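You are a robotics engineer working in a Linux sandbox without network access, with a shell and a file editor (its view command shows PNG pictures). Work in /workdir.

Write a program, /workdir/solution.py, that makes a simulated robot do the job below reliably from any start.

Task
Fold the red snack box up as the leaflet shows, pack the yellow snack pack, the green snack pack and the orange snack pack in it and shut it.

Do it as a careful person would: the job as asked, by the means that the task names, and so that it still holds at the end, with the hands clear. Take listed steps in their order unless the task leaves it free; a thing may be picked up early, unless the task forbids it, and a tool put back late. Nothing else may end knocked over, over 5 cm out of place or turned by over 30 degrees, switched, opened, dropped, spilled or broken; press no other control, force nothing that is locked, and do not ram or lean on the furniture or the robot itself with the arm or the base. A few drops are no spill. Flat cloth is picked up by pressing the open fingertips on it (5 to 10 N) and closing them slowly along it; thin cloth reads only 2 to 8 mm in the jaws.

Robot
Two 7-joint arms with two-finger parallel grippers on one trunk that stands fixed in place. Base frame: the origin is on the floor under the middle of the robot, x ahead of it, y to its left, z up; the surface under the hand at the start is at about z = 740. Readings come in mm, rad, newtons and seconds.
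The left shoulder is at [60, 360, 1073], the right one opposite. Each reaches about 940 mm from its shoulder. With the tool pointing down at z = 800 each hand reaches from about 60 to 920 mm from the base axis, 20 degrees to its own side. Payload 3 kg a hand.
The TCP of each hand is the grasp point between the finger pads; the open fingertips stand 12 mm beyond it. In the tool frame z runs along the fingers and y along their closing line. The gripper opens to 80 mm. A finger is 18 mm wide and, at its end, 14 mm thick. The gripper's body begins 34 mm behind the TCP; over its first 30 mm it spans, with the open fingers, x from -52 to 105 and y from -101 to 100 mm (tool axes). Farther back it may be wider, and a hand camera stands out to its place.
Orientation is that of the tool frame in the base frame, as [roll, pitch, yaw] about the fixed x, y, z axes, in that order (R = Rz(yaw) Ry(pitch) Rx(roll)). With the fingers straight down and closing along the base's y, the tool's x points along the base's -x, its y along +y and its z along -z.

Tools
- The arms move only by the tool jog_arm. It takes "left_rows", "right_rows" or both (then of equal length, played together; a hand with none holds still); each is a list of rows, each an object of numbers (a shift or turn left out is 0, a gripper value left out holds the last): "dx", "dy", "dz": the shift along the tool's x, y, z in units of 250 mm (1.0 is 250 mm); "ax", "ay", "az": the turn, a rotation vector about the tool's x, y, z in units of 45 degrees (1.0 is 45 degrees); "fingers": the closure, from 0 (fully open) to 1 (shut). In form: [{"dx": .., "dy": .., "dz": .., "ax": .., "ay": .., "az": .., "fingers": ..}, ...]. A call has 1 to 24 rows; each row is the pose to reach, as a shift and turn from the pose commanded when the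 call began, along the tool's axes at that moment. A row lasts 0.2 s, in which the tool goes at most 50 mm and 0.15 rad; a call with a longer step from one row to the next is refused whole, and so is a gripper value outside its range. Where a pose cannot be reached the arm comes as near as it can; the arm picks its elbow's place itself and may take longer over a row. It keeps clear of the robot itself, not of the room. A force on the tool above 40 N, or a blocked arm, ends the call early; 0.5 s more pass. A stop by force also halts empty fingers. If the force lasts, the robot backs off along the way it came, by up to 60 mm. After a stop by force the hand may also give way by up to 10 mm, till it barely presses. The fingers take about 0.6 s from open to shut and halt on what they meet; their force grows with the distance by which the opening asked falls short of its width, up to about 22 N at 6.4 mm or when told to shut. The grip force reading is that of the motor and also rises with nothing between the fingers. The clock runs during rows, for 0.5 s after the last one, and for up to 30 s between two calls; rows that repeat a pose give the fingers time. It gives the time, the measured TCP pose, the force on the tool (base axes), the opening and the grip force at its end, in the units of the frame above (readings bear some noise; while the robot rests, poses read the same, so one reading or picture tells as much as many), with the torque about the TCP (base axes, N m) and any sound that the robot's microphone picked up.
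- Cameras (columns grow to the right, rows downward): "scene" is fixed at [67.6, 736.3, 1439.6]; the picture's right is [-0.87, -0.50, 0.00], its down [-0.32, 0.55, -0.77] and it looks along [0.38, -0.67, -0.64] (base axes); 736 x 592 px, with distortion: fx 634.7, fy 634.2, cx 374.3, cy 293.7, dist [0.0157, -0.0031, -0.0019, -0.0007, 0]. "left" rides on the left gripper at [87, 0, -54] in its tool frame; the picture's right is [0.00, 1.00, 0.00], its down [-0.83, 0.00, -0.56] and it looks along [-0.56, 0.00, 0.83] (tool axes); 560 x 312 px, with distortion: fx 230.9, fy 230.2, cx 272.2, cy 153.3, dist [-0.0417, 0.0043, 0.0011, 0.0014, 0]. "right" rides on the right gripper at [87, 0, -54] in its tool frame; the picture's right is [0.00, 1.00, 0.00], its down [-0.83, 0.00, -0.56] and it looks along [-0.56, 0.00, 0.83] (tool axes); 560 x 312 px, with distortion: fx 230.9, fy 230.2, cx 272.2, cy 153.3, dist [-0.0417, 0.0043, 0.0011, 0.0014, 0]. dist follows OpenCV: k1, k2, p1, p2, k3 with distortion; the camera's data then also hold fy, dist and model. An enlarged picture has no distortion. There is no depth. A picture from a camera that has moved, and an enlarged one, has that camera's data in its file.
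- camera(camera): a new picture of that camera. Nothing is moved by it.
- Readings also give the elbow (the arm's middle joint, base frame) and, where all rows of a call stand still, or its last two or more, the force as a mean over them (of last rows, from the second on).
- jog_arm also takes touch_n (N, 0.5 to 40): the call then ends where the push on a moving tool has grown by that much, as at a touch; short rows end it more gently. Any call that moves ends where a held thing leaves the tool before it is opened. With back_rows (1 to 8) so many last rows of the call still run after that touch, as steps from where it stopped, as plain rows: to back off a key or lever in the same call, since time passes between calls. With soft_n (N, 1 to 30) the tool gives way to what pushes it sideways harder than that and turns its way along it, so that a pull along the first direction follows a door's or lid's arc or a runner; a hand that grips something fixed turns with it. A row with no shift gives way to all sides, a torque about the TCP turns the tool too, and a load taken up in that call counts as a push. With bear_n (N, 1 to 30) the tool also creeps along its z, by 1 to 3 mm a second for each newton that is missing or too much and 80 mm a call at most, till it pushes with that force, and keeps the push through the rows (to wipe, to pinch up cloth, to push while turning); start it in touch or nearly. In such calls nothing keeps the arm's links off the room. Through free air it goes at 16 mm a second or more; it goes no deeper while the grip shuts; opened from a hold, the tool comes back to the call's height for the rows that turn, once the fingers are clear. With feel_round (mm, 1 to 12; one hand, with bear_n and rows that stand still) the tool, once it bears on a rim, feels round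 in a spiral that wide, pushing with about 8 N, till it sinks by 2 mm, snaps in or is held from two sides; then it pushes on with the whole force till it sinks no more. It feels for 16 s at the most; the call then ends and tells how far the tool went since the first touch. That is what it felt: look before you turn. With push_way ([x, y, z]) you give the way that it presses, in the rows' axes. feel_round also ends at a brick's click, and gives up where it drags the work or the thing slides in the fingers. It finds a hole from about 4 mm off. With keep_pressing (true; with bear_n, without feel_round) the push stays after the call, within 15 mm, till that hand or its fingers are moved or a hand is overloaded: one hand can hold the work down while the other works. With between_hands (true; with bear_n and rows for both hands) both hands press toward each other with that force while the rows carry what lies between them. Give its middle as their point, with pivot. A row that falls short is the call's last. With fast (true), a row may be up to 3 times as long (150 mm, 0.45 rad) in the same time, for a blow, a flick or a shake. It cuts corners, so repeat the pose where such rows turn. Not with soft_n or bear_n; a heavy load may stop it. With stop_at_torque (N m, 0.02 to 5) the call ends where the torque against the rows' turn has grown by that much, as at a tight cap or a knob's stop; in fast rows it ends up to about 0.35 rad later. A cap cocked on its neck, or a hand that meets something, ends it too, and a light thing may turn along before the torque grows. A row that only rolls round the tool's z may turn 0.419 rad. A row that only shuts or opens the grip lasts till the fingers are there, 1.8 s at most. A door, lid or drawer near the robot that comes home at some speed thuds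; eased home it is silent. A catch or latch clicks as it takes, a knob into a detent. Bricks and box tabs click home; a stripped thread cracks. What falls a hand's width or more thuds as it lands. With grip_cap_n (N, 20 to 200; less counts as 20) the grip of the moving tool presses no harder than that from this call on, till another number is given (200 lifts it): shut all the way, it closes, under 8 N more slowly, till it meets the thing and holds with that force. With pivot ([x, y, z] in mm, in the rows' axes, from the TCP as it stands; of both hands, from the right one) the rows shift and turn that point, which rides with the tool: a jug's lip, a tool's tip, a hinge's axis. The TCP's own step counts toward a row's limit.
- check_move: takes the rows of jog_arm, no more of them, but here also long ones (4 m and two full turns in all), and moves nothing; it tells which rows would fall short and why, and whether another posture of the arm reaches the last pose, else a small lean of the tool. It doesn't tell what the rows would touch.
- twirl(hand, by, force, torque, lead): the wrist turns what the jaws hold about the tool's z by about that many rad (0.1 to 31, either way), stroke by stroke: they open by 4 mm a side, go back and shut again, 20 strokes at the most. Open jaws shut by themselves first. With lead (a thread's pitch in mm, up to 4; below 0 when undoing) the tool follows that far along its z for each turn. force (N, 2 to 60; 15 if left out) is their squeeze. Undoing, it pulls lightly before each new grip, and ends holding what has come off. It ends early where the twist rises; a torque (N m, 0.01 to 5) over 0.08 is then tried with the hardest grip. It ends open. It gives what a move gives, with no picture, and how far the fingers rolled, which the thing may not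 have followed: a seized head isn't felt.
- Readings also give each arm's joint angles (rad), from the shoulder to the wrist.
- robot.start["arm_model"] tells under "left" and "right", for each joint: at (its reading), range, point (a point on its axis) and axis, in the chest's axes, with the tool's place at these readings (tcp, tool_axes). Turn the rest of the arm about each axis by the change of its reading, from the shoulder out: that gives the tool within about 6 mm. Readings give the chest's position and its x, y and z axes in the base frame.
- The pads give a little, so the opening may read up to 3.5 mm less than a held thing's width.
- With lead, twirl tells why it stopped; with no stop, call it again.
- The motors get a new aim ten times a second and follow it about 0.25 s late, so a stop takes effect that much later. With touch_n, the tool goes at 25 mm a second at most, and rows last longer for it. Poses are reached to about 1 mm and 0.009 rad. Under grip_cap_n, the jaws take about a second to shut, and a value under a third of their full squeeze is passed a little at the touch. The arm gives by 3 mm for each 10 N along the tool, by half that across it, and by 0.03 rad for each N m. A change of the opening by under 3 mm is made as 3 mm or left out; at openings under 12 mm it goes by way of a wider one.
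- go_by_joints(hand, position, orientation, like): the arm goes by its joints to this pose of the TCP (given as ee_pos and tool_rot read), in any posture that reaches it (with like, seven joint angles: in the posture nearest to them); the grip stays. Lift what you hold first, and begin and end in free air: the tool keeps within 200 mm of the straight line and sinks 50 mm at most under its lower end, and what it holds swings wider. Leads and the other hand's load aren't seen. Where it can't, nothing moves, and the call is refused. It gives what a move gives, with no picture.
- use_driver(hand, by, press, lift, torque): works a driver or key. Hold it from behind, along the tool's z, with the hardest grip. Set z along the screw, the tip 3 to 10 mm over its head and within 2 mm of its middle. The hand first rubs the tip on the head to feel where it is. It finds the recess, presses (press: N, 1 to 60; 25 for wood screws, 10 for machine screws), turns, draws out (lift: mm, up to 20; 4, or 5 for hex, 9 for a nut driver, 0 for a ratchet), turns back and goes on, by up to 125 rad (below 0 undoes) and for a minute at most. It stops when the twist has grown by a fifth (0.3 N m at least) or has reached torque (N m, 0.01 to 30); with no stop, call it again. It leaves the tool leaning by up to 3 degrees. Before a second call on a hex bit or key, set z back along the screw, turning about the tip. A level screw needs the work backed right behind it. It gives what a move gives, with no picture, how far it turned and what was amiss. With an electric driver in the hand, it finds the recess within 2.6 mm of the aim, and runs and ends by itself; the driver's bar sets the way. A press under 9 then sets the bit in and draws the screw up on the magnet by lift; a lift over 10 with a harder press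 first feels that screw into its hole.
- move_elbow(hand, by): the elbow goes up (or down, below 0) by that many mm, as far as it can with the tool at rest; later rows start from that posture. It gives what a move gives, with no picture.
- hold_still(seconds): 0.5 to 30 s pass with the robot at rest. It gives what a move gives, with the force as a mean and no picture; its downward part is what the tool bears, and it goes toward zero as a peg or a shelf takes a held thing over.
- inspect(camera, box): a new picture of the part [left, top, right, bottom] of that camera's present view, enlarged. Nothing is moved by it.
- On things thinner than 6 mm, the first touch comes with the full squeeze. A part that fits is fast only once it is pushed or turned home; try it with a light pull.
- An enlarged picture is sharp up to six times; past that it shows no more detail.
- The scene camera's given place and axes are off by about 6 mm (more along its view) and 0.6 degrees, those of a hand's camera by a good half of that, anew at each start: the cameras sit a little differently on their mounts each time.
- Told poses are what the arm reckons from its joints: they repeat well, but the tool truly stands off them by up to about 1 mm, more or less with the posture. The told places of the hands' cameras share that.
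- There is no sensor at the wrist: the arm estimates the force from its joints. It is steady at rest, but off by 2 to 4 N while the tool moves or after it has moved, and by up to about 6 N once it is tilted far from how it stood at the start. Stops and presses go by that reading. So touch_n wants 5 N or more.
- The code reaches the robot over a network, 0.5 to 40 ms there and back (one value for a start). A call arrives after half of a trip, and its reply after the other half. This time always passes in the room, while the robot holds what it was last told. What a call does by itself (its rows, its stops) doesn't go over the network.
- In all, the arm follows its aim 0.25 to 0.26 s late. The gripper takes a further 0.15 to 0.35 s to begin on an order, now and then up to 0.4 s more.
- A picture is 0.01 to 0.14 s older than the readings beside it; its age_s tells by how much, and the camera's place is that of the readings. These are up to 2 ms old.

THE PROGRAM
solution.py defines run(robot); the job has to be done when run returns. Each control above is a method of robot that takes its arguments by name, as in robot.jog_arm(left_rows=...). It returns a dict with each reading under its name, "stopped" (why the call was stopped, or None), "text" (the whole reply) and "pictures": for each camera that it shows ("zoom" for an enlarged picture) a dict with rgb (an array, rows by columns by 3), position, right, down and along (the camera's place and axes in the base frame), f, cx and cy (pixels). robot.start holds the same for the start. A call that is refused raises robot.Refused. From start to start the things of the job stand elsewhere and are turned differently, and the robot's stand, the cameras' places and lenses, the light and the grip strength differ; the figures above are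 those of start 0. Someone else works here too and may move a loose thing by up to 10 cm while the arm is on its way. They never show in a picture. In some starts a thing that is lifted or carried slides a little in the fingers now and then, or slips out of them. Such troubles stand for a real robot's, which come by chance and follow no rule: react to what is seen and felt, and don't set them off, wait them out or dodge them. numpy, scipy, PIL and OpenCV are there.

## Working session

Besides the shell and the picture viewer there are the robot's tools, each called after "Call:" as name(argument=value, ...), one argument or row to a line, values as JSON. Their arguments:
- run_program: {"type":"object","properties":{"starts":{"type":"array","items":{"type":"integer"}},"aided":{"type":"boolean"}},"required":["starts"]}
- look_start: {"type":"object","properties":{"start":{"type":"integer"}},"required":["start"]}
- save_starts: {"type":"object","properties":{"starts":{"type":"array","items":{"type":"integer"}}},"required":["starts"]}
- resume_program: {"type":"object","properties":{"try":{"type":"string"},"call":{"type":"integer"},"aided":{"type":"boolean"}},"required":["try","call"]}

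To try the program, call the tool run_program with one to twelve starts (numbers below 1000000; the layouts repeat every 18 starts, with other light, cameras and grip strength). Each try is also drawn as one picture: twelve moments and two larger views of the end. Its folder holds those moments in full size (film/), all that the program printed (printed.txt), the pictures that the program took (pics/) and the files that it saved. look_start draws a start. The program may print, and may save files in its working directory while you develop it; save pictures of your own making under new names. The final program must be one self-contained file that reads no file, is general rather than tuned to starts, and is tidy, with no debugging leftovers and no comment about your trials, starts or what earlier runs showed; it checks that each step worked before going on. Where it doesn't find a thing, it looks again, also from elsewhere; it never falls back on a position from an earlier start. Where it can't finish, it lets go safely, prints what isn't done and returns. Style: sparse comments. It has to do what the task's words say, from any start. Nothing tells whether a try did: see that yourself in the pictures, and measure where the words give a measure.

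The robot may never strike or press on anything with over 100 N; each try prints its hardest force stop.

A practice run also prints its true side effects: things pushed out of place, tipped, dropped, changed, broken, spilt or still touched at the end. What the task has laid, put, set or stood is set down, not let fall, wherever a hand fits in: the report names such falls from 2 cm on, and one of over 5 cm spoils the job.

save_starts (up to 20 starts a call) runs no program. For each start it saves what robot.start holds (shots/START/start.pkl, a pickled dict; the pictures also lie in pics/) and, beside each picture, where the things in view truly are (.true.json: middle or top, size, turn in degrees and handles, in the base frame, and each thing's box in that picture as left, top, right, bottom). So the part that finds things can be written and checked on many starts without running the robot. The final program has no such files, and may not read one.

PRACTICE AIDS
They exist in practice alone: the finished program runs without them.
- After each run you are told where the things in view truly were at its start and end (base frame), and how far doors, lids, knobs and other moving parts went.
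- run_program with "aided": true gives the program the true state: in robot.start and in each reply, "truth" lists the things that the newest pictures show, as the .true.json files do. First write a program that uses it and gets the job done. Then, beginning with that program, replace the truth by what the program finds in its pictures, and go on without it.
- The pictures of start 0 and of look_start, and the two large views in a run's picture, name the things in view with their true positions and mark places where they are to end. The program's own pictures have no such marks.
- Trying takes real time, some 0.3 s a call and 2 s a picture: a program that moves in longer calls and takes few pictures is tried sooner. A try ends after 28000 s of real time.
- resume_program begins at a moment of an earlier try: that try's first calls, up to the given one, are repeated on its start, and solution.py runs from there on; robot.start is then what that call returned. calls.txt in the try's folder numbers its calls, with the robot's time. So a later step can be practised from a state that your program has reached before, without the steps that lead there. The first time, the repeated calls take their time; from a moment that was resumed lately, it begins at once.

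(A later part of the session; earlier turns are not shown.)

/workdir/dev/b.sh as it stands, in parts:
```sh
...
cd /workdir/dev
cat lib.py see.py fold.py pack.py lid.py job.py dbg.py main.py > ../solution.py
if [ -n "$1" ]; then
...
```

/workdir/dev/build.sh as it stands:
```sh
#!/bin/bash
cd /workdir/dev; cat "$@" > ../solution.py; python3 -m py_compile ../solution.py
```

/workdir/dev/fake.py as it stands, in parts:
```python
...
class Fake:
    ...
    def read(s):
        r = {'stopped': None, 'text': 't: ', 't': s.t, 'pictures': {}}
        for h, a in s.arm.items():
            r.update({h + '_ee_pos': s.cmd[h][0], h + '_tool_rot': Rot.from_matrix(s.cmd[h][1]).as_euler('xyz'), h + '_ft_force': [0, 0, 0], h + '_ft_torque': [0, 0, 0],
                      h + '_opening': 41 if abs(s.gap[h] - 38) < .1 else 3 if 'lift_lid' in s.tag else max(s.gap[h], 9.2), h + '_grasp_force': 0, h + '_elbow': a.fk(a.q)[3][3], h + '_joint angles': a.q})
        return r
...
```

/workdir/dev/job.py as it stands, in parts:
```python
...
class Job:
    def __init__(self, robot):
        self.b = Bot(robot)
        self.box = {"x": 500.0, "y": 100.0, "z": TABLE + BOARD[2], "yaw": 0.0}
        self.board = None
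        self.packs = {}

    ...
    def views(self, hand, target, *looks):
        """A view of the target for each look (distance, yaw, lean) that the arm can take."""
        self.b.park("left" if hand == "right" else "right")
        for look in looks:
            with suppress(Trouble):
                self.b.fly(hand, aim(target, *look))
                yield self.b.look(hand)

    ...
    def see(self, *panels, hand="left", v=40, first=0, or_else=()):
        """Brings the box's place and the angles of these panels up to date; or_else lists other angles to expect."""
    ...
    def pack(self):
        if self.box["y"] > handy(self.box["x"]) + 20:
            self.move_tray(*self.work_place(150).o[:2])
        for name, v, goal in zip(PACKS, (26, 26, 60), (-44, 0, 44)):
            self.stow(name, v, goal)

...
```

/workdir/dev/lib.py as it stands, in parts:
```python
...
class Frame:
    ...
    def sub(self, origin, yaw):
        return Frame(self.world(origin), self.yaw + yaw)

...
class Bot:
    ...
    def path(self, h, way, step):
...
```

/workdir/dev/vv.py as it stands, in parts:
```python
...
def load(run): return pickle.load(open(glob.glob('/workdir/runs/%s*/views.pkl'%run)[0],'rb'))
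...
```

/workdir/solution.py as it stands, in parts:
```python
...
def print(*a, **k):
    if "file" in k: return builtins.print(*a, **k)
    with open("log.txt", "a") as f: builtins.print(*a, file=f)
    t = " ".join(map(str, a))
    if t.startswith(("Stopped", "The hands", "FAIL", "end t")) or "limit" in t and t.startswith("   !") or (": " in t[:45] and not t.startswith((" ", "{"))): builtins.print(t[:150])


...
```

```bash
cd /workdir/dev && cat dbg.py main.py; ls ../runs | tail -20
```

```text
SHORT = {"left side": "nS", "right side": "fS", "left front ear": "nFE", "right front ear": "fFE", "left back ear": "nBE", "right back ear": "fBE",
         "front wall": "FW", "wall top": "WT", "inner wall": "IW", "back wall": "BW", "lid": "LID", "left lid wing": "nW", "right lid wing": "fW", "lid flap": "FL"}


import builtins
def print(*a, **k):
    if "file" in k: return builtins.print(*a, **k)
    with open("log.txt", "a") as f: builtins.print(*a, file=f)
    t = " ".join(map(str, a))
    if t.startswith(("Stopped", "The hands", "FAIL", "end t")) or "limit" in t and t.startswith("   !") or (": " in t[:45] and not t.startswith((" ", "{"))): builtins.print(t[:150])


def _trace(self, part, opts):
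    self.ncall = getattr(self, "ncall", 0) + 1
    t = self.now["text"]
    head = t[:t.find("t: ")].strip() if not t.startswith("t: ") else ""
    tail = [l for l in t.split("\n") if not l.startswith(("t:", "left_", "right_", "chest", "left joints", "right joints"))]
    msg = " ".join(l for l in tail if not l.startswith("stops so far"))
    if "bear_n" in opts and not self.now["stopped"]: msg = t[t.find("heard"):].split("\n")[0] if "heard" in t else ""
    if "held thing left" in msg and len(msg) < 125: msg = "(left tool)"
    E = self.__dict__.setdefault("E", {})
    with open("joints.txt", "a") as f:
        for h in part: f.write("%.1f %s %s\n" % (self.now["t"], h, " ".join("%.3f" % x for x in (*self.now[h + "_joint angles"], *self.now[h + "_elbow"], *self.pose(h)[0], *yaw_lean(self.pose(h)[1], h)))))
    for h in HANDS:
        e = np.array(self.now[h + "_elbow"]); p = self.pose(h)[0]
        sh = vec(60, 360 if h == "left" else -360, 1073); w = p - 210 * self.pose(h)[1][:, 2]
        ax = (w - sh) / np.linalg.norm(w - sh); r = e - sh - ax * ((e - sh) @ ax); up = Z - ax * ax[2]
        sw = np.degrees(np.arctan2(np.cross(up, r) @ ax, up @ r)) * (-1 if h == "left" else 1)
        if abs(sw) > 40 and abs(sw - E.get(h, 0)) > 10:
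            print("   elbow t=%.0f %s swing %.0f at %s" % (self.now["t"], h, sw, e.round())); E[h] = sw
    if "heard" in t: print("   HEARD", t[t.find("heard"):].split("\n")[0]); msg = msg.replace("heard", "")
    if "passed its limit" in msg: msg = msg[:msg.find("(the read")] + " L%s R%s" % (self.force("left"), self.force("right"))
    if msg and msg != "(left tool)" and "click" not in msg and not ("touch_n" in opts and "as much as was asked" in msg and len(msg) < 175):
        print("   ! t=%.1f" % self.now["t"], msg[:260])
    for h, v in part.items():
        e = self.pose(h)[0] - v[-1][0]
        if not self.now["stopped"] and np.linalg.norm(e) > 16:
            print("   ! t=%.1f" % self.now["t"], h, "off by", e, "F", self.force(h))
Bot.trace = _trace


def truth(b):
    T = b.__dict__.setdefault("T", {})
    b.fresh = set()
    for t in b.now.get("truth") or []:
        n = t["name"].replace("red snack box ", "").replace("order box ", "").replace("red snack ", "").replace(" snack pack", "")
        T[n] = t; b.fresh.add(n)
    return T


def true_frame(b):
    t = truth(b)["box"]
    return Frame((t["centre"][0], t["centre"][1], 752), t["yaw"])


GAPS = True
def st(b, tag, h=None, F=None, tip=TIP):
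    T = truth(b); L0 = b.__dict__.setdefault('L0', {})
    s = "%s t=%.0f" % (tag, b.now["t"])
    if h:
        s += " %s F%s" % ((F or ROOM).local(b.point(h, tip)), b.force(h))
        if GAPS: s += " gap %.1f/%.0fN" % (b.opening(h), b.now[h + "_grasp_force"])
    if "box" in T:
        s += " box %d,%d,%d y%d t%d" % (*T["box"]["centre"], T["box"]["yaw"], T["box"]["tilt"])
    s += " " + " ".join("%s=%.0f" % (SHORT[n], T[n]["now"]) for n in SHORT if n in b.fresh and (abs(T[n]["now"] - L0.get(n, 0)) > 1.5 or tag == "end"))
    L0.update({n: T[n]["now"] for n in SHORT if n in b.fresh and abs(T[n]["now"] - L0.get(n, 0)) > 1.5})
    if "lid" in b.fresh and "back wall" not in b.fresh and "box" in T:
        p = true_frame(b).local(T["lid"]["centre"]); L = T["lid"]["now"]
        s += " bw~%.0f" % (np.degrees(np.arctan2(p[2] - 1.5, p[1] - 91.8) - np.arctan2(86.5 * cs(L)[1], 49 + 86.5 * cs(L)[0])))
    print(s)


def snap(b, at=None, size=200, cam="scene"):
    if at is None:
        b.now.update(b.robot.camera(camera=cam))
        return b.now["pictures"][cam]
    if not hasattr(b, "scene"):
        b.scene = b.robot.start.get("pictures", {}).get("scene") or snap(b)
    c = b.scene
    d = np.asarray(at, float) - c["position"]
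    z = d @ c["along"]
    u, v = c["cx"] + c["f"] * (d @ c["right"]) / z, c["cy"] + c["f"] * (d @ c["down"]) / z
    r = c["f"] * size / z
    box = [max(0, u - r), max(0, v - 0.8 * r), min(736, u + r), min(592, v + 0.8 * r)]
    b.now.update(b.robot.inspect(camera="scene", box=[int(x) for x in box]))
    return b.now["pictures"]["zoom"]


from scipy.spatial import cKDTree


def _box(x, y, z, s=7):
    g = [np.linspace(a, c, max(2, int((c - a) / s) + 1)) for a, c in (x, y, z)]
    P = np.stack(np.meshgrid(*g, indexing="ij"), -1)
    m = np.ones(P.shape[:3], bool); m[1:-1, 1:-1, 1:-1] = False
    return P[m]


_a = np.radians(np.arange(0, 360, 10))
_BODY = np.vstack([_box((-30, 30), (-101, 101), (-100, -34)), _box((-52, -30), (-25, 25), (-100, -34)), _box((30, 115), (-22, 22), (-90, -45))] +
                  [np.c_[55 * np.cos(_a), 55 * np.sin(_a), np.full(36, z)] for z in range(-270, -100, 10)])


def hand_points(p, R, gap):
    f = [_box((-9, 9), sorted((s * gap / 2, s * (gap / 2 + w))), z, 5) for s in (-1, 1) for w, z in ((14, (-8, 12)), (25, (-34, -20)))]
    return p + np.vstack([_BODY] + f) @ R.T


def _clear(self, part):
    worst = (1e9, 0)
    n = len(next(iter(part.values())))
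    for k in sorted(set(range(0, n, 3)) | {n - 1}):
        P = []
        for h in HANDS:
            p, R, g = part[h][k] if h in part else (*self.pose(h), None)
            P.append((p, R, self.now[h + "_opening"] if g is None else g))
        if np.linalg.norm(P[0][0] - P[1][0]) > 400: continue
        d = cKDTree(hand_points(*P[0])).query(hand_points(*P[1]), distance_upper_bound=40)[0].min()
        worst = min(worst, (d, k))
    if worst[0] < 6: print("   HANDS %.0f mm apart, row %d, t=%.1f" % (*worst, self.now["t"]))


def _trace2(self, part, opts):
    _trace(self, part, opts); _clear(self, part)
Bot.trace = _trace2


def tag(b, name):
    pass


np.set_printoptions(precision=1, suppress=True)
Bot.force = lambda self, h: np.array(self.now[h + "_ft_force"], float)
_call = Bot.call
def _call2(self, tool, **a):
    self.n = getattr(self, "n", 0) + 1
    _call(self, tool, **a); truth(self)
Bot.call = _call2
import pickle, copy
LOG = []
_look = Bot.look
def _look2(self, h):
    v = _look(self, h)
    LOG.append(dict(hand=h, cam=v.c, pose=self.pose(h), gap=self.opening(h), mount=self.mounts[h].copy(), truth=copy.deepcopy(truth(self)), n=self.n, stage=getattr(self, "stage", "")))
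    return v
Bot.look = _look2
NAMES = {n.replace("left", "near").replace("right", "far").replace("lid wing", "wing").replace("lid flap", "flap").replace("front wall", "front").replace("wall top", "rim").replace("inner wall", "inner").replace("back wall", "back"): n for n in SHORT}


def seen(job, view, state, share, panels):
    b = job.b; T = truth(b)
    LOG[-1].update(before=dict(job.box), state=dict(state), share=share, panels=panels)
    s = "SEE#%d %s share %.2f at %.1f %.1f %.1f" % (len(LOG) - 1, view.hand[0], share, state["x"], state["y"], state["yaw"])
    if "box" in T:
        s += " err %.1f %.1f %.1f" % (state["x"] - T["box"]["centre"][0], state["y"] - T["box"]["centre"][1], state["yaw"] - T["box"]["yaw"])
    print(s, " ".join("%s=%.0f(%s)" % (SHORT[NAMES[n]], state[n], "%.0f" % T[NAMES[n]]["now"] if NAMES[n] in T else "?") for n in panels))


def rep(job, what):
    T = truth(job.b)
    if what == "board":
        t = T.get("board"); print("board", job.board.o, job.board.yaw, t and (t["centre"], t["yaw"]))
    elif what == "ears":
        print("EARS", " ".join("%s=%.0f(%.0f)" % (SHORT[NAMES[n]], job.box[n], T[NAMES[n]]["now"] if NAMES[n] in T else -999) for n in EARS.values()))
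    else:
        print("PACKS#%d" % (len(LOG) - 1), " | ".join("%s %s" % (n[0], job.F.local(P.o)[:2].round()) + (" err %s %.0f" % ((P.o - T[n]["centre"])[:2].round(), wrap(P.yaw - T[n]["yaw"], 0, 180)) if n in T else "") for n, P in job.packs.items()))


def fail(job):
    st(job.b, "FAIL call %d" % job.b.n); snap(job.b, job.F.world((0, 50, 40)), 260)


def mark(job, name):
    b = job.b; b.stage = name
    print("=== %s call %d t=%.0f" % (name, getattr(b, "n", 0), b.now["t"]))
    print("#STATE", repr(dict(step=name, box={k: round(float(v), 2) for k, v in job.box.items()}, mounts={h: m.round(3).tolist() for h, m in b.mounts.items()},
                          board=job.board and (job.board.o.round(1).tolist(), job.board.yaw), packs={n: (P.o.round(1).tolist(), round(P.yaw, 1)) for n, P in job.packs.items()})), file=open("states.txt", "a"))


RESUME = None
def resume(job, steps):
    if RESUME:
        job.box = dict(RESUME["box"]); job.board = Frame(*RESUME["board"]); job.packs = {n: Frame(*p) for n, p in RESUME["packs"].items()}
        for h in HANDS: job.b.mounts[h][:] = RESUME["mounts"][h]
        steps = steps[[n for n, _ in steps].index(RESUME["step"]):]
    return steps[:[n for n, _ in steps].index(UNTIL) + 1] if UNTIL else steps
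UNTIL = None


def finish(job):
    snap(job.b, job.F.world((0, 0, 30)), 170); st(job.b, "end")
    pickle.dump(LOG, open("views.pkl", "wb"))


FAULTS = []
_st = st
def st(b, tag, *a):
    _st(b, tag, *a)
    if FAULTS and tag.startswith(FAULTS[0]):
        raise Trouble("injected at " + FAULTS.pop(0))


def tp(job):
    T = truth(job.b)
    print("   true", " | ".join("%s %s y%d t%d" % (n[0], job.F.local(T[n]["centre"]).round(), T[n]["yaw"], T[n]["tilt"]) for n in PACKS if n in T))


DROPS = []
_carry = carry_pack
def carry_pack(b, P, offset, F, v):
    drop = DROPS and DROPS.pop(0)
    if drop:
        b.move("right", [b.shifted("right", 70 * Z), F.pose((*drop[:2], 72), drop[2])], 25)
        b.grip("right", 60)
        raise Trouble("injected drop at %s" % (drop,))
    _carry(b, P, offset, F, v)

_inner = run
def run(robot):
    try: _inner(robot)
    except Exception:
        pickle.dump(LOG, open("views.pkl", "wb")); raise
063_start3
063_start5
063_start6
063_start7
064_start1
064_start10
064_start11
064_start12
064_start8
064_start9
065_start1
066_start9
067_start9
068_start12
068_start13
068_start14
068_start15
068_start16
068_start20
068_start23
```

```bash
cd /workdir/runs; for s in 12 13 14 15 16 20 23; do echo "--- $s"; sed -n '/=== shut/,$p' 068_start$s/log.txt | cut -c1-230 | grep -E "^(135|slid|straddle|flap in|tuck|away|home|8 up|33 up|left off|end|SEE)"; done
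```

```text
--- 12
135 t=801 [ 41.7   0.5 145. ] F[-3.8 -0.2  0.4] gap 79.8/0N box 456,-79,753 y-1 t0 LID=44 bw~91
slid t=804 [41.4 39.4 80.6] F[ 1.  -1.4  1.7] gap 79.8/0N box 456,-79,753 y-1 t0 LID=61 bw~91
slid 2 t=806 [42.  37.  77.1] F[ 0.1 -1.5  3.4] gap 79.8/0N box 456,-78,753 y-1 t0 BW=90 LID=66
straddle t=808 [41.9 24.8 79.6] F[-1.4  0.7  2.1] gap 79.5/0N box 456,-79,753 y-1 t0 
flap in t=812 [ -0.5 -72.   83.1] F[ 0.1 -1.1  1.3] gap 79.8/0N box 456,-80,753 y-1 t0 FL=109
tuck t=815 [ -1.  -74.9  60.1] F[1.3 0.6 0.4] gap 79.8/0N box 457,-80,753 y-1 t0 LID=75
tuck t=816 [ -0.9 -78.5  60.2] F[ 1.2 -0.6  0.6] gap 79.8/0N box 457,-79,753 y-1 t0 LID=83 FL=104
away t=818 box 457,-79,753 y-1 t0 FL=94
home t=821 [41.9 14.  48.8] F[ 1.  -2.   3.6] gap 79.5/0N box 457,-80,753 y-1 t0 LID=92 FL=88
8 up t=822 box 457,-80,753 y-1 t0 BW=88
33 up t=824 box 457,-81,753 y-1 t0 
left off t=826 box 457,-81,753 y-1 t0  bw~87
SEE#32 l share 1.00 at 456.3 -81.2 -0.9 err -0.7 -0.2 0.1 BW=87(87) LID=90(92) FL=88(88)
end t=836 box 457,-81,753 y-1 t0 nS=91 fS=90 nFE=90 fFE=90 FW=89 WT=85 IW=94 LID=92 nW=90 fW=94 FL=88 bw~87
--- 13
135 t=829 [ 41.4   0.9 145. ] F[-2.7  3.6  0.1] gap 79.8/0N box 426,-76,753 y-1 t0 LID=44 bw~90
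slid t=832 [42.  39.8 80.2] F[-0.8  2.4  2.3] gap 79.8/0N box 426,-75,753 y-1 t0 LID=61 bw~91
slid 2 t=834 [41.9 37.7 77.6] F[-2.1  0.7  1.1] gap 80.0/0N box 426,-75,753 y-1 t0 BW=90 LID=65
straddle t=836 [41.9 25.5 80.1] F[-2.5  3.7  0.3] gap 79.8/0N box 426,-76,753 y-1 t0 
flap in t=840 [ -0.7 -71.6  84.9] F[ 0.5 -2.9  1.8] gap 79.8/0N box 426,-76,753 y-1 t0 LID=67 FL=108
tuck t=842 [ -1.1 -74.9  62. ] F[ 0.2 -1.5 -0.3] gap 79.8/0N box 426,-76,753 y-1 t0 LID=76
tuck t=844 [ -0.4 -78.4  62. ] F[ 0.5 -3.4  0.7] gap 79.8/0N box 426,-76,753 y-1 t0 BW=88 LID=85 FL=101
away t=846 box 426,-77,753 y-1 t0 FL=92
home t=849 [42.4 14.5 48.9] F[0.6 1.9 1.9] gap 79.8/0N box 426,-77,753 y-1 t0 LID=94 FL=86
8 up t=850 box 426,-77,753 y-1 t0 
33 up t=852 box 426,-77,753 y-1 t0 
left off t=854 box 426,-77,753 y-1 t0  bw~89
SEE#34 l share 1.00 at 425.2 -77.3 -0.7 err -0.8 -0.3 0.3 BW=88(88) LID=91(94) FL=88(86)
end t=864 box 426,-77,753 y-1 t0 nS=91 fS=90 nFE=90 fFE=90 FW=89 WT=86 IW=94 LID=94 nW=90 fW=94 FL=86 bw~89
--- 14
135 t=847 [ 43.3   0.1 147. ] F[ 0.9  0.1 -0.1] gap 79.6/0N box 454,-77,754 y-1 t0 LID=43 bw~91
slid t=849 [42.9 39.5 83. ] F[ 0.  -0.6 -1.1] gap 79.6/0N box 454,-77,753 y-1 t0 LID=60 bw~90
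slid 2 t=852 [43.3 36.9 79.6] F[ 0.3 -0.7  0.8] gap 79.6/0N box 454,-77,753 y-1 t0 BW=90 LID=63
straddle t=854 [43.8 24.5 82. ] F[-0.3  0.6 -0.3] gap 79.6/0N box 454,-78,753 y-1 t0 LID=65
flap in t=858 [ -0.7 -72.5  84. ] F[-0.7 -2.1 -2. ] gap 79.9/0N box 454,-78,753 y-1 t0 LID=63 FL=106
tuck t=860 [ -0.7 -76.   61.3] F[-1.8  0.2 -2. ] gap 79.9/0N box 454,-79,753 y-1 t0 LID=71 FL=108
tuck t=862 [ -0.8 -79.2  61.8] F[-1.   0.  -2.2] gap 79.9/0N box 455,-78,753 y-1 t0 LID=81 FL=105
away t=864 box 455,-78,753 y-1 t0 FL=94
home t=866 [43.8 13.6 50.7] F[0.2 0.  1.5] gap 79.6/0N box 455,-78,753 y-1 t0 LID=92 FL=88
8 up t=868 box 455,-79,753 y-1 t0 BW=87
33 up t=870 box 455,-79,753 y-1 t0 
left off t=871 box 455,-79,753 y-1 t0  bw~87
SEE#35 l share 1.00 at 454.1 -79.1 -0.7 err -0.9 -0.1 0.3 BW=88(87) LID=88(91) FL=88(88)
end t=881 box 455,-79,753 y-1 t0 nS=91 fS=91 nFE=90 fFE=90 FW=89 WT=85 IW=94 LID=91 nW=90 fW=95 FL=88 bw~87
--- 15
135 t=911 [ 43.6   0.5 146.3] F[-2.8 -2.8 -1.8] gap 79.5/0N box 455,-41,753 y0 t0 LID=44 bw~91
slid t=914 [44.3 39.9 81.9] F[-0.9 -0.6 -1.5] gap 79.7/0N box 455,-41,753 y0 t0 LID=61 bw~90
slid 2 t=916 [44.4 37.2 78.6] F[-0.2 -0.1 -0.3] gap 79.7/0N box 455,-40,753 y0 t0 BW=90 LID=64
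straddle t=918 [43.7 24.7 81.7] F[-1.2  1.1 -1.1] gap 79.7/0N box 454,-41,753 y0 t0 
flap in t=922 [  0.  -71.9  83.7] F[-0.5 -0.4  0.3] gap 79.9/0N box 454,-42,753 y0 t0 LID=66 FL=109
tuck t=924 [  0.4 -74.9  60.2] F[ 0.5 -0.8 -0.1] gap 79.9/0N box 454,-42,753 y0 t0 LID=73
tuck t=926 [  0.4 -78.3  60.3] F[ 0.7 -0.4 -0.2] gap 79.9/0N box 454,-42,753 y0 t0 BW=88 LID=83 FL=105
away t=928 box 454,-42,753 y0 t0 FL=94
home t=931 [43.7 13.6 49.4] F[-1.3 -1.  -0.3] gap 79.7/0N box 454,-43,753 y-1 t0 LID=93 FL=87
8 up t=932 box 454,-43,753 y-1 t0 
33 up t=934 box 454,-43,753 y-1 t0 
left off t=936 box 454,-43,753 y-1 t0  bw~89
SEE#42 l share 1.00 at 454.3 -42.4 -0.4 err 0.3 0.6 0.6 BW=90(89) LID=88(93) FL=88(87)
end t=945 box 454,-43,753 y-1 t0 nS=91 nFE=90 fFE=90 FW=89 WT=86 IW=93 LID=93 nW=91 fW=95 FL=87 bw~89
--- 16
135 t=816 [ 43.   -0.1 143.5] F[ 1.1 -0.4 -2. ] gap 79.6/0N box 456,-81,753 y0 t0 LID=45 bw~91
slid t=819 [43.4 40.5 79.7] F[ 1.7 -3.6 -1.4] gap 79.6/0N box 456,-81,753 y0 t0 fBE=90 LID=62 bw~90
slid 2 t=821 [42.7 37.6 75.8] F[ 0.3 -1.4 -0.5] gap 79.6/0N box 456,-80,753 y0 t0 BW=90 LID=67
straddle t=823 [42.9 24.9 78.9] F[ 0.9  0.2 -0.7] gap 79.6/0N box 456,-81,753 y0 t0 
flap in t=828 [  0.1 -72.6  84.2] F[ 0.3 -3.2  1.7] gap 80.0/0N box 456,-82,753 y0 t0 LID=69 FL=108
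tuck t=830 [ -0.5 -75.   60.5] F[ 0.4 -1.8  0.1] gap 80.0/0N box 456,-82,753 y0 t0 BW=89 LID=78
tuck t=832 [ -0.  -78.6  60.8] F[-0.3 -4.3 -0.1] gap 80.0/0N box 456,-82,753 y0 t0 LID=86 FL=101
away t=833 box 456,-82,753 y0 t0 FL=91
home t=836 [43.2 15.  48.8] F[0.3 0.2 2. ] gap 79.6/0N box 456,-82,753 y0 t0 LID=94 FL=86
8 up t=838 box 456,-82,753 y0 t0 
33 up t=840 box 456,-82,753 y0 t0 
left off t=841 box 456,-82,753 y0 t0  bw~88
SEE#34 l share 1.00 at 455.9 -83.8 -0.3 err -0.1 -1.8 -0.3 BW=88(88) LID=92(94) FL=88(86)
end t=851 box 456,-82,753 y0 t0 nS=91 fS=90 nFE=90 fFE=90 FW=89 WT=86 IW=93 LID=94 nW=90 fW=94 FL=86 bw~88
--- 20
135 t=817 [ 42.3  -0.7 143.5] F[-3.1  2.6 -1.2] gap 79.9/0N box 424,-57,753 y0 t0 LID=45 bw~91
slid t=820 [42.8 40.4 79.4] F[-0.6 -0.3 -0.5] gap 79.9/0N box 424,-57,753 y0 t0 LID=62 bw~91
slid 2 t=822 [42.8 36.9 75.7] F[-2.5 -0.8  0.5] gap 79.9/0N box 424,-57,753 y0 t0 BW=90 LID=66
straddle t=824 [42.7 25.1 78.5] F[-2.3  1.9 -1.2] gap 79.9/0N box 424,-57,753 y0 t0 
flap in t=828 [ -0.6 -72.   83.6] F[ 1.  -3.7  1.6] gap 79.6/0N box 424,-58,753 y0 t0 LID=68 FL=108
tuck t=831 [ -0.1 -74.9  60.2] F[ 1.1 -0.8  2.5] gap 79.6/0N box 424,-57,753 y0 t0 LID=76
tuck t=833 [  0.  -78.3  60.1] F[ 1.1 -3.4  1.1] gap 79.6/0N box 425,-57,753 y0 t0 LID=83 FL=106
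away t=834 box 424,-57,753 y0 t0 FL=94
home t=837 [42.5 14.6 48.6] F[-1.   1.   2.2] gap 79.9/0N box 424,-58,753 y0 t0 LID=93 FL=88
8 up t=838 box 424,-58,753 y0 t0 BW=87
33 up t=840 box 424,-58,753 y0 t0 
left off t=842 box 424,-58,753 y0 t0  bw~87
SEE#35 l share 1.00 at 425.2 -58.6 -0.2 err 1.2 -0.6 -0.2 BW=88(87) LID=89(92) FL=88(87)
end t=852 box 424,-58,753 y0 t0 nS=91 fS=90 nFE=90 fFE=90 FW=89 WT=86 IW=93 LID=92 nW=90 fW=94 FL=87 bw~87
--- 23
135 t=822 [ 44.2  -0.6 146. ] F[-1.1  2.3  2. ] gap 80.0/0N box 572,-78,753 y-1 t0 LID=44 bw~91
slid t=824 [44.2 38.7 81.2] F[-1.   2.9  2.2] gap 80.0/0N box 572,-77,753 y-1 t0 LID=61 bw~91
slid 2 t=827 [44.1 36.4 78.4] F[0.1 1.4 2.8] gap 80.0/0N box 572,-77,753 y-1 t0 BW=90 LID=65
straddle t=829 [44.4 25.  80.8] F[-2.2  4.7  1.2] gap 80.0/0N box 571,-79,753 y-1 t0 
flap in t=833 [  0.3 -72.1  81.8] F[-0.8 -3.4 -2.3] gap 80.0/1N box 571,-80,753 y-2 t0 FL=108
tuck t=835 [ -0.1 -74.5  58.9] F[-0.3 -2.9  0. ] gap 80.0/0N box 572,-81,753 y-2 t0 LID=73 FL=111
tuck t=837 [ -0.2 -77.4  59. ] F[-0.4 -4.   1.5] gap 79.6/0N box 572,-80,753 y-2 t0 BW=88 LID=83 FL=108
away t=839 box 571,-80,753 y-2 t0 FL=93
home t=841 [43.8 13.1 49.8] F[-1.   1.6  1.3] gap 80.0/0N box 572,-81,753 y-2 t0 LID=93 FL=87
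8 up t=843 box 572,-81,753 y-2 t0 
33 up t=845 box 572,-81,753 y-2 t0 
left off t=847 box 572,-81,753 y-2 t0  bw~89
SEE#36 l share 1.00 at 572.0 -80.6 -1.8 err -0.0 0.4 0.2 BW=89(89) LID=92(93) FL=88(87)
end t=858 box 572,-81,753 y-2 t0 nS=91 fS=90 nFE=90 fFE=90 FW=89 WT=86 IW=93 LID=93 nW=90 fW=94 FL=87 bw~89
```

```bash
cd /workdir/dev && cat > fin.py <<'EOF'
"""Builds the final solution.py without the debug calls."""
import re, ast, sys
src = "".join(open(f).read() for f in "lib.py see.py fold.py pack.py lid.py job.py".split())
DBG = r"(?:st|seen|rep|tp|fail|mark|finish)\(|print\(\"goal\"|print\(\"offset\"|print\(self\.b\.mounts|self\.trace\(|steps = resume\("
out = []
for line in src.split("\n"):
    if re.match(r"\s*(%s)" % DBG, line):
        continue
    line = re.sub(r"; (%s).*$" % DBG, "", line)
    out.append(line)
text = "\n".join(out).rstrip("\n") + "\n"
ast.parse(text)
open(sys.argv[1] if len(sys.argv) > 1 else "../solution.py", "w").write(text)
tree = ast.parse(text)
defined = {n.name for n in ast.walk(tree) if isinstance(n, (ast.FunctionDef, ast.ClassDef))} | {n.id for n in ast.walk(tree) if isinstance(n, ast.Name) and isinstance(n.ctx, ast.Store)}
defined |= {a.arg for n in ast.walk(tree) if isinstance(n, ast.arguments) for a in n.args + n.kwonlyargs + [x for x in (n.vararg, n.kwarg) if x]}
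defined |= {(a.asname or a.name) for n in ast.walk(tree) if isinstance(n, (ast.Import, ast.ImportFrom)) for a in n.names}
defined |= {n.name for n in ast.walk(tree) if isinstance(n, ast.ExceptHandler) and n.name}
used = {n.id for n in ast.walk(tree) if isinstance(n, ast.Name) and isinstance(n.ctx, ast.Load)} | {n.attr for n in ast.walk(tree) if isinstance(n, ast.Attribute)}
import builtins
print("unused:", sorted(defined - used - {"_", "run", "__init__"}))
print("undefined:", sorted({n.id for n in ast.walk(tree) if isinstance(n, ast.Name)} - defined - set(dir(builtins))))
for f in ast.walk(tree):
    if isinstance(f, ast.FunctionDef):
        loads = {n.id for n in ast.walk(f) if isinstance(n, ast.Name) and isinstance(n.ctx, ast.Load)}
        stores = {n.id for n in ast.walk(f) if isinstance(n, ast.Name) and isinstance(n.ctx, ast.Store)} | {a.arg for a in f.args.args}
        if stores - loads - {"_", "self"}: print("  unused in", f.name, stores - loads - {"_", "self"})
lines = text.split("\n")
print(len(lines), "lines;", sum(len(l) > 120 for l in lines), "over 120;", sum(len(l) > 130 for l in lines), "over 130; semicolons:", [i + 1 for i, l in enumerate(lines) if "; " in l and '"""' not in l and "#" not in l])
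EOF
python3 fin.py /tmp/final.py; awk 'length>120 {print NR": "length": "$0}' /tmp/final.py | cut -c1-200
```

```text
unused: ['X', 'Y']
undefined: []
1239 lines; 29 over 120; 17 over 130; semicolons: []
212: 130:         self.call("go_by_joints", hand=h, position=list(p), orientation=list(Rot.from_matrix(R).as_euler("xyz")), like=list(like))
220: 129:                 self.move(h, [self.shifted(h, max(0, 850 - p[2]) * Z), self.shifted(h, vec(*(pose[0] - p)[:2] / 3, 930 - p[2]))])
252: 131:     "inner": ("rim", (0, -147), (0, -1), mirrored([(30, -194), (31, -196.5), (62, -196.5), (63, -194), (80, -194), (82.5, -147)])),
261: 133:             ("front ear", end + " side", (0, -88.3), (0, -1), [(89, -148), (123, -148), (132.5, -129), (132.5, -88.3), (89, -88.3)]),
262: 125:             ("back ear", end + " side", (0, 88.5), (0, 1), [(89, 144), (123, 144), (132.5, 125), (132.5, 88.5), (89, 88.5)]),
263: 140:             ("wing", "lid", (82, 0), (1, 0), [(82, 147), (89, 148), (97, 153), (105, 162), (113, 175), (122, 192), (122, 290), (82, 307)])):
264: 128:         PANELS[end + " " + name] = (parent, (su * hinge[0], hinge[1]), (su * way[0], way[1]), [(su * u, v) for u, v in outline])
270: 134:     return np.vstack([np.linspace(p, q, int(np.linalg.norm(q - p) / step) + 1, endpoint=False) for p, q in zip(a, np.roll(a, -1, 0))])
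298: 134:     mask = cv2.morphologyEx(mask.astype(np.uint8), cv2.MORPH_CLOSE, cv2.getStructuringElement(cv2.MORPH_ELLIPSE, (4 * FINE + 1,) * 2))
317: 122:             finger = [(x, s * (gap / 2 + y), z) for x in (-15, 15) for y, z in ((-5, 16), (19, 16), (-5, -40), (40, -40))]
318: 144:             cv2.fillConvexPoly(self.clear, cv2.convexHull(self.pixels(tool[0] + np.array(finger) @ tool[1].T, np.zeros(6)).astype(np.int32)), 0)
326: 121:         return self.c["position"] + self.axes @ mount[:3], self.axes @ Rot.from_rotvec(np.radians(mount[3:])).as_matrix()
353: 121:         return np.where(sample(self.clear, px) > 0, sample(image.astype(np.float32), px), np.nan).reshape(len(s), len(s))
447: 138:         off = [sample(view.depth, view.pixels(np.vstack(faces)[k], mounts[view.hand])) for view, faces, k in zip(views, outline(x), keep)]
458: 146:         x = x - 1 + least_squares(lambda d: misses(x + d - 1, keep), np.ones(len(x)), diff_step=0.02, loss="cauchy", f_scale=scale, max_nfev=30).x
546: 132:         return H.pose((x, 9, z), 90 - spin * np.interp(a, (55, 115), (0, 1)), (-np.interp(a, (22, 50), (0, most)), side), 0, CORNER)
559: 127:     b.move(h, [at((5 - width) * cs(a)[0], floor + (width - 5) * cs(a)[1]) for a in (3, 6, 10, 15, 20, 26, 32, 38, 44, 50, 56)])
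565: 149:         b.move(h, [arc(a) for a in np.linspace(top, 115, 5)] + [at(-14, 42, 115, 12), at(-18, 100, 115, np.interp(H.o[0], (320, 460), (6, 16)))], 12)
641: 143:     b.move(h, [arc(a, np.interp(a, (0, 25, 35, 52), (98.7, 99.5, 98, 88))) for a in (2, 4, 7, 10, 14, 18, 22, 26, 30, 35, 40, 44, 48, 52, 52)])
734: 134: TRAY_RIM = np.array([(u, v, 0) for grow in (-11, 0, 11) for u, v in beads(mirrored([(87 + grow, -88 - grow), (87 + grow, 88 + grow)]))
780: 125:     way = [P.pose((offset, 0, 72), yaw - P.yaw)] + [F.pose((offset * cs(end + P.yaw - yaw)[0], v, z), end) for z in (72, 30)]
900: 136:               "right": [guide(np.interp(a, (68, 76, 79, 83), (-72, -75, -75, -78)), np.interp(a, (68, 76), (84, 61))) for a in angles]})
916: 139: SURVEY = (("left", -40, 320, 0, (22, 0)), ("left", 200, 320, 0, (14, 0)), ("left", 0, 300, -90, (0, -15)), ("left", 40, 320, -180, (0, 0)),
918: 137: SEARCH = ((-290, 350, 90, (0, 20)), (-290, 380, 180, (-15, 0)), (-260, 350, 90, (0, 0)), (-420, 380, 90, (0, 15)), (0, 380, 90, (0, 15)))
1003: 121:         """Finds the blank and the board. The flat blank, seen from many sides, also shows how the cameras really sit."""
1067: 130:             drag_blank(self.b, [self.F, goal.sub((u, max(v, 0), 0), self.F.yaw - goal.yaw), goal.sub((0, max(v, 0), 0), 0), goal])
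1160: 133:                     and abs(place()[0]) < 11 and -51 < place()[1] < 75 and abs(wrap(self.packs[name].yaw - self.F.yaw, 0, 180)) < 12)
1163: 152:         self.repeat(f"push the {name} pack home", lambda: push_pack(self.b, self.F, place()[1], goal), lambda: lies_inside() and place()[1] < goal + 10)
1225: 123:              ("fold the sides", job.fold_sides), ("fold the ears", job.fold_ears), ("lock the front wall", job.fold_front),
```

```bash
cd /workdir/dev && cat k1.py; ls; sed -n 1,40p v15.py
```

```text
import sys; from fake import *
from lay import LAY
for f in ('lib.py','see.py','fold.py','pack.py','lid.py','job.py'): exec(open(f).read())
def st(*a): pass
tp=seen=rep=fail=finish=st
def resume(j,s): return s
def mark(j,n): j.b.robot.tag=n.split()[0]+'-'+n.split()[-1]; j.stage=j.b.robot.tag
Bot.trace=lambda *a:None
Bot.look=lambda *a:None
def tagged(name):
    f=globals()[name]
    def g(b,*a,**k):
        old=b.robot.tag; b.robot.tag=old+'/'+name+''.join(str(x) for x in a[1:2] if isinstance(x,int))+(a[0][0] if isinstance(a[0],str) else '')
        try: return f(b,*a,**k)
        finally: b.robot.tag=old
    globals()[name]=g
for n in 'drag_blank fold_lengthwise fold_ears fold_front seat_front crease_flap draw_tray lift_lid crease_back reach_lid close_lid push_pack'.split(): tagged(n)
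_mp=carry_pack
def carry_pack(b,P,o,F,v):
    _mp(b,P,o,F,v); n=min(TRUE,key=lambda n:np.linalg.norm(TRUE[n].o-P.o)); TRUE[n]=F.sub((0,v,0),0)
_pp=push_pack
def push_pack(b,F,v,g):
    _pp(b,F,v,g); n=min(TRUE,key=lambda n:np.linalg.norm(TRUE[n].o-F.world((0,v,0)))); TRUE[n]=F.sub((0,g,0),0)
def fit(self,view,panels=(),o=()):
    if not hasattr(self,'init'): self.init=1; t=L['red snack box']; self.box.update(x=t['centre'][0],y=t['centre'][1],yaw=t['yaw'])
    for p in panels: self.box[p]=90 if p!='flap' else 70
    return True
Job.fit=fit
def find_pack(v,n,*a): return TRUE[n],1
def ear_angle(*a): return 90
def fit_box(v,s,*a): return s,1
def find_board(*a):
    t=L.get('order box board') or dict(centre=[445,220 if S==2 else 120]); return 1,Frame((*t['centre'][:2],752),0)
_print=print
def one(s):
    global L,TRUE,S,print
    S=s; L=LAY[s]; TRUE={n:Frame((*L[n+' snack pack']['centre'][:2],752),L[n+' snack pack']['yaw']) for n in PACKS}
    out=[]; print=lambda *a:out.append(' '.join(map(str,a))) if not str(a[0]).startswith('{') and not (a[0]=='offset' and a[3]>=5) else 0
    r=Fake(); run(r); print=_print
    r.report('%d t=%.0f %s'%(s,r.t,' '.join(out)))
np.set_printoptions(precision=0,suppress=True)
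from multiprocessing import Pool
with Pool(2) as p: p.map(one,[int(a) for a in sys.argv[1:]])
b.sh
build.sh
d1.py
dbg.py
e5.py
e6.py
fake.py
fin.py
fold.py
job.py
k1.py
k2.py
k3.py
k4.py
k5.py
k6.py
k7.py
lay.py
lib.py
lid.py
main.py
mont.py
old
pack.py
plotlay.py
s1.py
see.py
showlay.py
truepose.pkl
util.py
v0.py
v1.py
v10.py
v11.py
v12.py
v13.py
v14.py
v15.py
v2.py
v3.py
v4.py
v5.py
v6.py
v7.py
v8.py
v9.py
vv.py
# refit logged looks with the present Job.fit
from vv import *
import time
for f in ('lid.py','job.py'): exec(open(f).read())
R=[]; D=[]
def DBG(v,f): D.append([v.mismatch(x[0])-v.mismatch(f[0][0]) for x in f[1:]])
def seen(j,v,state,share,panels): R.append((state,share))
NM={'front':'front wall','rim':'wall top','inner':'inner wall','back':'back wall','lid':'lid','flap':'lid flap','near side':'left side','far side':'right side','near wing':'left lid wing','far wing':'right lid wing'}
for run in sys.argv[1:]:
    out=[]
    for k,e in enumerate(load(run)):
        p=e.get('panels')
        if not p or p==SIDES: continue
        alt=((0,0,0),)
        if p[0]=='front': p=('front','rim','inner'); alt=((0,0,0),(45,50,40))
        if p[0]=='back': p=('back','lid','flap'); alt=((0,0,70),(30,5,70),(45,45,70),(85,50,70))
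        j=Job.__new__(Job); j.box=dict(e['before']); j.board=1; t=time.process_time(); j.fit(view(e),p,alt); s,sh=R[-1]
        out.append('#%d %.2f %s '%(k,sh,min(D[-1],default=''))+','.join('%.0f(%.0f)'%(s[n],e['truth'].get(NM[n],{}).get('now',-1)) for n in p if n in NM))
    print(run,' | '.join(out))
```

```bash
cd /workdir/dev && cat fake.py; cat ../runs/068_start14/printed.txt; ls ../runs/068_start14; head -5 ../runs/068_start14/calls.txt | cut -c1-300
```

```text
"""Kinematic stand-in for the robot: reports reach, joint margins and arm-arm clearance."""
import os, pickle, numpy as np
from scipy.spatial.transform import Rotation as Rot
from scipy.spatial import cKDTree
ST = pickle.load(open('/workdir/shots/4/start.pkl', 'rb'))
CH = np.array([0, 0, 1073.])

def rot(a, t):
    K = np.array([[0, -a[2], a[1]], [a[2], 0, -a[0]], [-a[1], a[0], 0]])
    return np.eye(3) + np.sin(t) * K + (1 - np.cos(t)) * K @ K

def seg(a, b, r, s=12):
    n = max(2, int(np.linalg.norm(b - a) / s))
    return np.c_[a + np.linspace(0, 1, n)[:, None] * (b - a), np.full(n, r)]

def boxp(x, y, z, s=10):
    g = [np.linspace(a, c, max(2, int((c - a) / s) + 1)) for a, c in (x, y, z)]
    P = np.stack(np.meshgrid(*g, indexing="ij"), -1)
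    m = np.ones(P.shape[:3], bool); m[1:-1, 1:-1, 1:-1] = False
    return P[m]
BODY = np.vstack([boxp((-28, 28), (-101, 101), (-100, -34)), boxp((-52, -30), (-25, 25), (-100, -34)), boxp((30, 115), (-22, 22), (-90, -48))])

class Arm:
    def __init__(s, h):
        m = ST['arm_model'][h]; s.h = h
        s.at = np.array(m['at']); s.rng = np.array(m['range']); s.P = np.array(m['point']) + CH
        s.A = np.array(m['axis']); s.A /= np.linalg.norm(s.A, axis=1)[:, None]
        s.tcp = np.array(m['tcp']) + CH; s.R0 = np.array(m['tool_axes']).T
        s.q = s.at.copy(); P, A = s.P, s.A
        x = s.R0[:, 0]; A = A * np.array([1, 1, 1, 1, 1, -1, 1] if h == 'left' else [-1, 1, -1, 1, -1, 1, -1])[:, None]
        s.caps = [(0, seg(P[0] - [0, 0, 300], P[0], 70)), (0, seg(P[0] - 60 * A[1], P[0] + 60 * A[1], 80)), (2, seg(P[1], P[2], 60)), (3, seg(P[3] - 60 * A[3], P[3] + 60 * A[3], 58)),
                  (4, seg(P[4] + A[4] * 384, P[4] + A[4] * 220, 56)), (4, seg(P[4] + A[4] * 220, P[4] + A[4] * 180 + 50 * A[5], 48)),
                  (4, seg(P[4] + A[4] * 150 + 80 * A[5], P[4] + A[4] * 40 + 95 * A[5], 28)), (4, seg(P[5] + 55 * A[5], P[5] + 78 * A[5], 52)),
                  (5, seg(P[5], P[6] + 107 * A[6], 50)), (5, seg(P[6] + 140 * A[6], P[6] + 40 * A[6], 46)), (6, seg(P[6] + 24 * A[6], P[6] + 22 * A[6] + 70 * x, 22))]
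    def fk(s, q):
        R, t = np.eye(3), np.zeros(3); T = []; ax = []; pt = []
        for i in range(7):
            a, p = R @ s.A[i], R @ s.P[i] + t
            Ri = rot(a, q[i] - s.at[i]); R, t = Ri @ R, Ri @ (t - p) + p
            T.append((R, t)); ax.append(a); pt.append(p)
        return R @ s.tcp + t, R @ s.R0, np.array(ax), np.array(pt), T
    def swing(s, pt):
        ax = pt[4] - pt[0]; ax /= np.linalg.norm(ax); r = pt[3] - pt[0]; r = r - ax * (r @ ax); up = np.array([0, 0, 1.]) - ax * ax[2]
        return np.arctan2(np.cross(up, r) @ ax, up @ r) * (-1 if s.h == 'left' else 1)
    def ik(s, p, R, sw=None):
        q = s.q; lo, hi = s.rng.T
        for it in range(60):
            tp, tR, ax, pt, _ = s.fk(q)
            e = np.r_[(p - tp) / 300, Rot.from_matrix(R @ tR.T).as_rotvec()]
            if np.abs(e).max() < 1e-3: break
            J = np.vstack([np.cross(ax, tp - pt).T / 300, ax.T])
            dq = J.T @ np.linalg.solve(J @ J.T + 1e-4 * np.eye(6), e)
            stuck = ((q >= hi) & (dq > 0)) | ((q <= lo) & (dq < 0))
            if stuck.any():
                J = J * ~stuck; dq = J.T @ np.linalg.solve(J @ J.T + 1e-4 * np.eye(6), e)
            q = np.clip(q + dq / max(1, np.abs(dq).max() / 0.08), lo, hi)
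        s.q = q
        s.err = np.linalg.norm(s.fk(q)[0] - p) + 100 * np.linalg.norm(Rot.from_matrix(R @ s.fk(q)[1].T).as_rotvec())
    def spheres(s, gap):
        p, R, ax, pt, T = s.fk(s.q)
        out = [np.c_[c[:, :3] @ T[i][0].T + T[i][1], c[:, 3]] for i, c in s.caps]
        f = [boxp((-9, 9), sorted((k * gap / 2, k * (gap / 2 + w))), z) for k in (-1, 1) for w, z in ((14, (-8, 12)), (25, (-34, -20)))]
        return np.vstack(out), p + np.vstack([BODY] + f) @ R.T

def clearance(a, b):
    (Sa, Ha), (Sb, Hb) = a, b
    d = {'arms': (np.linalg.norm(Sa[:, None, :3] - Sb[None, :, :3], axis=2) - Sa[:, None, 3] - Sb[None, :, 3]).min()}
    ta, tb = cKDTree(Ha), cKDTree(Hb)
    d['Larm-Rhand'] = (tb.query(Sa[:, :3])[0] - Sa[:, 3]).min(); d['Rarm-Lhand'] = (ta.query(Sb[:, :3])[0] - Sb[:, 3]).min()
    D = np.linalg.norm(Sa[:, None, :3] - Sb[None, :, :3], axis=2) - Sa[:, None, 3] - Sb[None, :, 3]; i, j = np.unravel_index(D.argmin(), D.shape); clearance.at = '%s %s' % (Sa[i].round(), Sb[j].round())
    d['hands'] = ta.query(Hb, distance_upper_bound=60)[0].min()
    return d

class Fake:
    class Refused(Exception): pass
    def __init__(s, sw=0.0):
        s.arm = {h: Arm(h) for h in ('left', 'right')}; s.sw = sw; s.t = 0; s.log = {}; s.where = {}; s.tag = ''
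        s.cmd = {h: a.fk(a.q)[:2] for h, a in s.arm.items()}; s.gap = {h: 80. for h in s.arm}
        for a in s.arm.values(): a.err = 0
        s.start = s.read()
    def read(s):
        r = {'stopped': None, 'text': 't: ', 't': s.t, 'pictures': {}}
        for h, a in s.arm.items():
            r.update({h + '_ee_pos': s.cmd[h][0], h + '_tool_rot': Rot.from_matrix(s.cmd[h][1]).as_euler('xyz'), h + '_ft_force': [0, 0, 0], h + '_ft_torque': [0, 0, 0],
                      h + '_opening': 41 if abs(s.gap[h] - 38) < .1 else 3 if 'lift_lid' in s.tag else max(s.gap[h], 9.2), h + '_grasp_force': 0, h + '_elbow': a.fk(a.q)[3][3], h + '_joint angles': a.q})
        return r
    def note(s):
        L = s.log.setdefault(s.tag, {})
        S = [s.arm[h].spheres(s.gap[h]) for h in s.arm]
        d = clearance(*S)
        for h, x in zip('LR', S): d[h + ' floor'] = min(x[1][:len(BODY), 2].min(), (x[0][25:, 2] - x[0][25:, 3]).min()) - 752
        for h, a in s.arm.items():
            m = np.degrees(np.minimum(a.q - a.rng[:, 0], a.rng[:, 1] - a.q))
            d['%s q%d' % (h[0].upper(), m.argmin() + 1)] = m.min(); d[h[0].upper() + ' miss'] = -a.err
            pt = a.fk(a.q)[3]; d[h[0].upper() + ' out'] = (520 if h == 'left' else 500) - abs(pt[3][1]); d[h[0].upper() + ' swing'] = 55 - abs(np.degrees(a.swing(pt)))
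            d[h[0].upper() + ' reach'] = 719 - np.linalg.norm(a.fk(a.q)[3][4] - a.P[0])
        for k, v in d.items():
            if v < L.get(k, 1e9):
                L[k] = v; s.where[s.tag, k] = 't=%.0f %s ' % (s.t, clearance.at) + ' | '.join('%s tcp%s yaw%.0f elb%s wr%s q7=%.0f' % (h[0], f[0].round(), np.degrees(np.arctan2(-f[1][1, 0], -f[1][0, 0])), f[3][3].round(), f[3][4].round(), np.degrees(a.q[6])) for h, a in s.arm.items() for f in [a.fk(a.q)])
    def jog_arm(s, left_rows=None, right_rows=None, **o):
        rows = {h: r for h, r in (('left', left_rows), ('right', right_rows)) if r}
        n = len(next(iter(rows.values()))); base = dict(s.cmd)
        stop = None
        for k in range(n):
            for h, r in rows.items():
                g = lambda *ks: np.array([r[k].get(x, 0) for x in ks])
                p0, R0 = base[h]
                s.cmd[h] = p0 + R0 @ g('dx', 'dy', 'dz') * 250, R0 @ Rot.from_rotvec(g('ax', 'ay', 'az') * np.pi / 4).as_matrix()
                if 'fingers' in r[k]: s.gap[h] = 80 * (1 - r[k]['fingers'])
                if k % 2 == 0 or k == n - 1: s.arm[h].ik(*s.cmd[h], s.sw)
            if k % 2 == 0 or k == n - 1: s.note()
            if 'touch_n' in o and (s.cmd[h][0] + 12 * s.cmd[h][1][:, 2])[2] < (755.5 if o['touch_n'] == 7 else 752.5): stop = 'touch'; break
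        s.t += 0.2 * n + 0.5
        return {**s.read(), 'stopped': stop}
    def go_by_joints(s, hand, position, orientation, like):
        a = s.arm[hand]; s.cmd[hand] = np.array(position), Rot.from_euler('xyz', orientation).as_matrix()
        q0 = a.q; a.q = np.clip(np.array(like, float), *a.rng.T); a.ik(*s.cmd[hand]); a.ik(*s.cmd[hand]); q1 = a.q; s.t += 3
        for k in np.linspace(0.15, 1, 7): a.q = q0 + (q1 - q0) * k; s.note()
        return s.read()
    def hold_still(s, seconds): s.t += seconds; return s.read()
    def report(s, title):
        out = []
        for tag, L in s.log.items():
            lim = lambda k: -3 if 'miss' in k else 0 if 'out' in k or 'swing' in k else 7 if k == 'hands' or 'floor' in k else 4 if ' q' in k else 12 if 'reach' in k else 9 if k == 'arms' else 17
            bad = ['%s %.0f' % (k, v) for k, v in L.items() if v < lim(k)]
            if bad and tag: out.append('[%s: %s]' % (tag, ', '.join(bad)))
            if os.environ.get('V'): out += ['\n      %s %s\n' % (k, s.where[tag, k]) for k, v in L.items() if v < lim(k) and tag and ' q' not in k]
        print(title, ' '.join(out) or 'ok', flush=True)
end t=881 box 455,-79,753 y-1 t0 nS=91 fS=91 nFE=90 fFE=90 FW=89 WT=85 IW=94 LID=91 nW=90 fW=95 FL=88 bw~87
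calls.txt
film
film.png
joints.txt
log.txt
pics
printed.txt
solution.py
states.txt
views.pkl
1 2.6 s go_by_joints
2 4.2 s go_by_joints
3 4.2 s camera
4 5.8 s go_by_joints
5 5.8 s camera
```

```bash
cd /workdir/dev && cp /tmp/final.py old/final0.py && cat vv.py | head -30; cat > p1.py <<'EOF'
import pickle, glob, numpy as np, os
for d in sorted(glob.glob('../runs/0[56]*')):
    f = d + '/views.pkl'
    if not os.path.exists(f): continue
    try: L = pickle.load(open(f, 'rb'))
    except Exception as e: print(d, e); continue
    last = {}; out = []
    for k, e in enumerate(L):
        for n, t in e['truth'].items():
            if 'centre' not in t or 'now' in t: continue
            c = np.array(t['centre'], float)
            if n in last and np.linalg.norm(c - last[n]) > 6 and (n != 'box' or e['stage'].startswith('find')) and not (e['stage'].startswith(('pack', 'fold the wings', 'shut')) and n in ('yellow', 'green', 'orange')):
                out.append('#%d %s %s %s' % (k, e['stage'][:12], n, (c - last[n]).round()))
            last[n] = c
    print(d[8:], len(L), out)
EOF
python3 p1.py | cut -c1-250
```

```text
import pickle,glob,sys
for f in ('lib.py','see.py','fold.py','pack.py'): exec(open(f).read())
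np.set_printoptions(precision=1,suppress=True)
def load(run): return pickle.load(open(glob.glob('/workdir/runs/%s*/views.pkl'%run)[0],'rb'))
def view(e): return View(e['hand'],e['cam'],e['pose'],e['gap'],e['mount'].copy())
def crop(V,im,c,r):
    p=V.pixels(np.array([c],float))[0].astype(int); im=cv2.copyMakeBorder(im,r,r,r,r,cv2.BORDER_CONSTANT); return im[p[1]:p[1]+2*r,p[0]:p[0]+2*r]
def masks(V):
    C=V.colours(); m=(V.rgb*0.35).astype(np.uint8)
    for n,c in (('yellow',(255,255,0)),('green',(0,255,0)),('orange',(255,120,0))): m[C[n]]=c
    return m
def save(ims,cols,w):
    ims=[cv2.resize(np.asarray(i,np.uint8),(w,int(w*i.shape[0]/i.shape[1])),interpolation=cv2.INTER_AREA) for i in ims]
    while len(ims)%cols: ims.append(ims[0]*0)
    cv2.imwrite('/tmp/m.png',np.vstack([np.hstack(ims[i:i+cols]) for i in range(0,len(ims),cols)])[...,::-1])Traceback (most recent call last):
  File "/workdir/dev/p1.py", line 9, in <module>
    for n, t in e['truth'].items():
                ^^^^^^^^^^^^^^^^
AttributeError: 'list' object has no attribute 'items'
```

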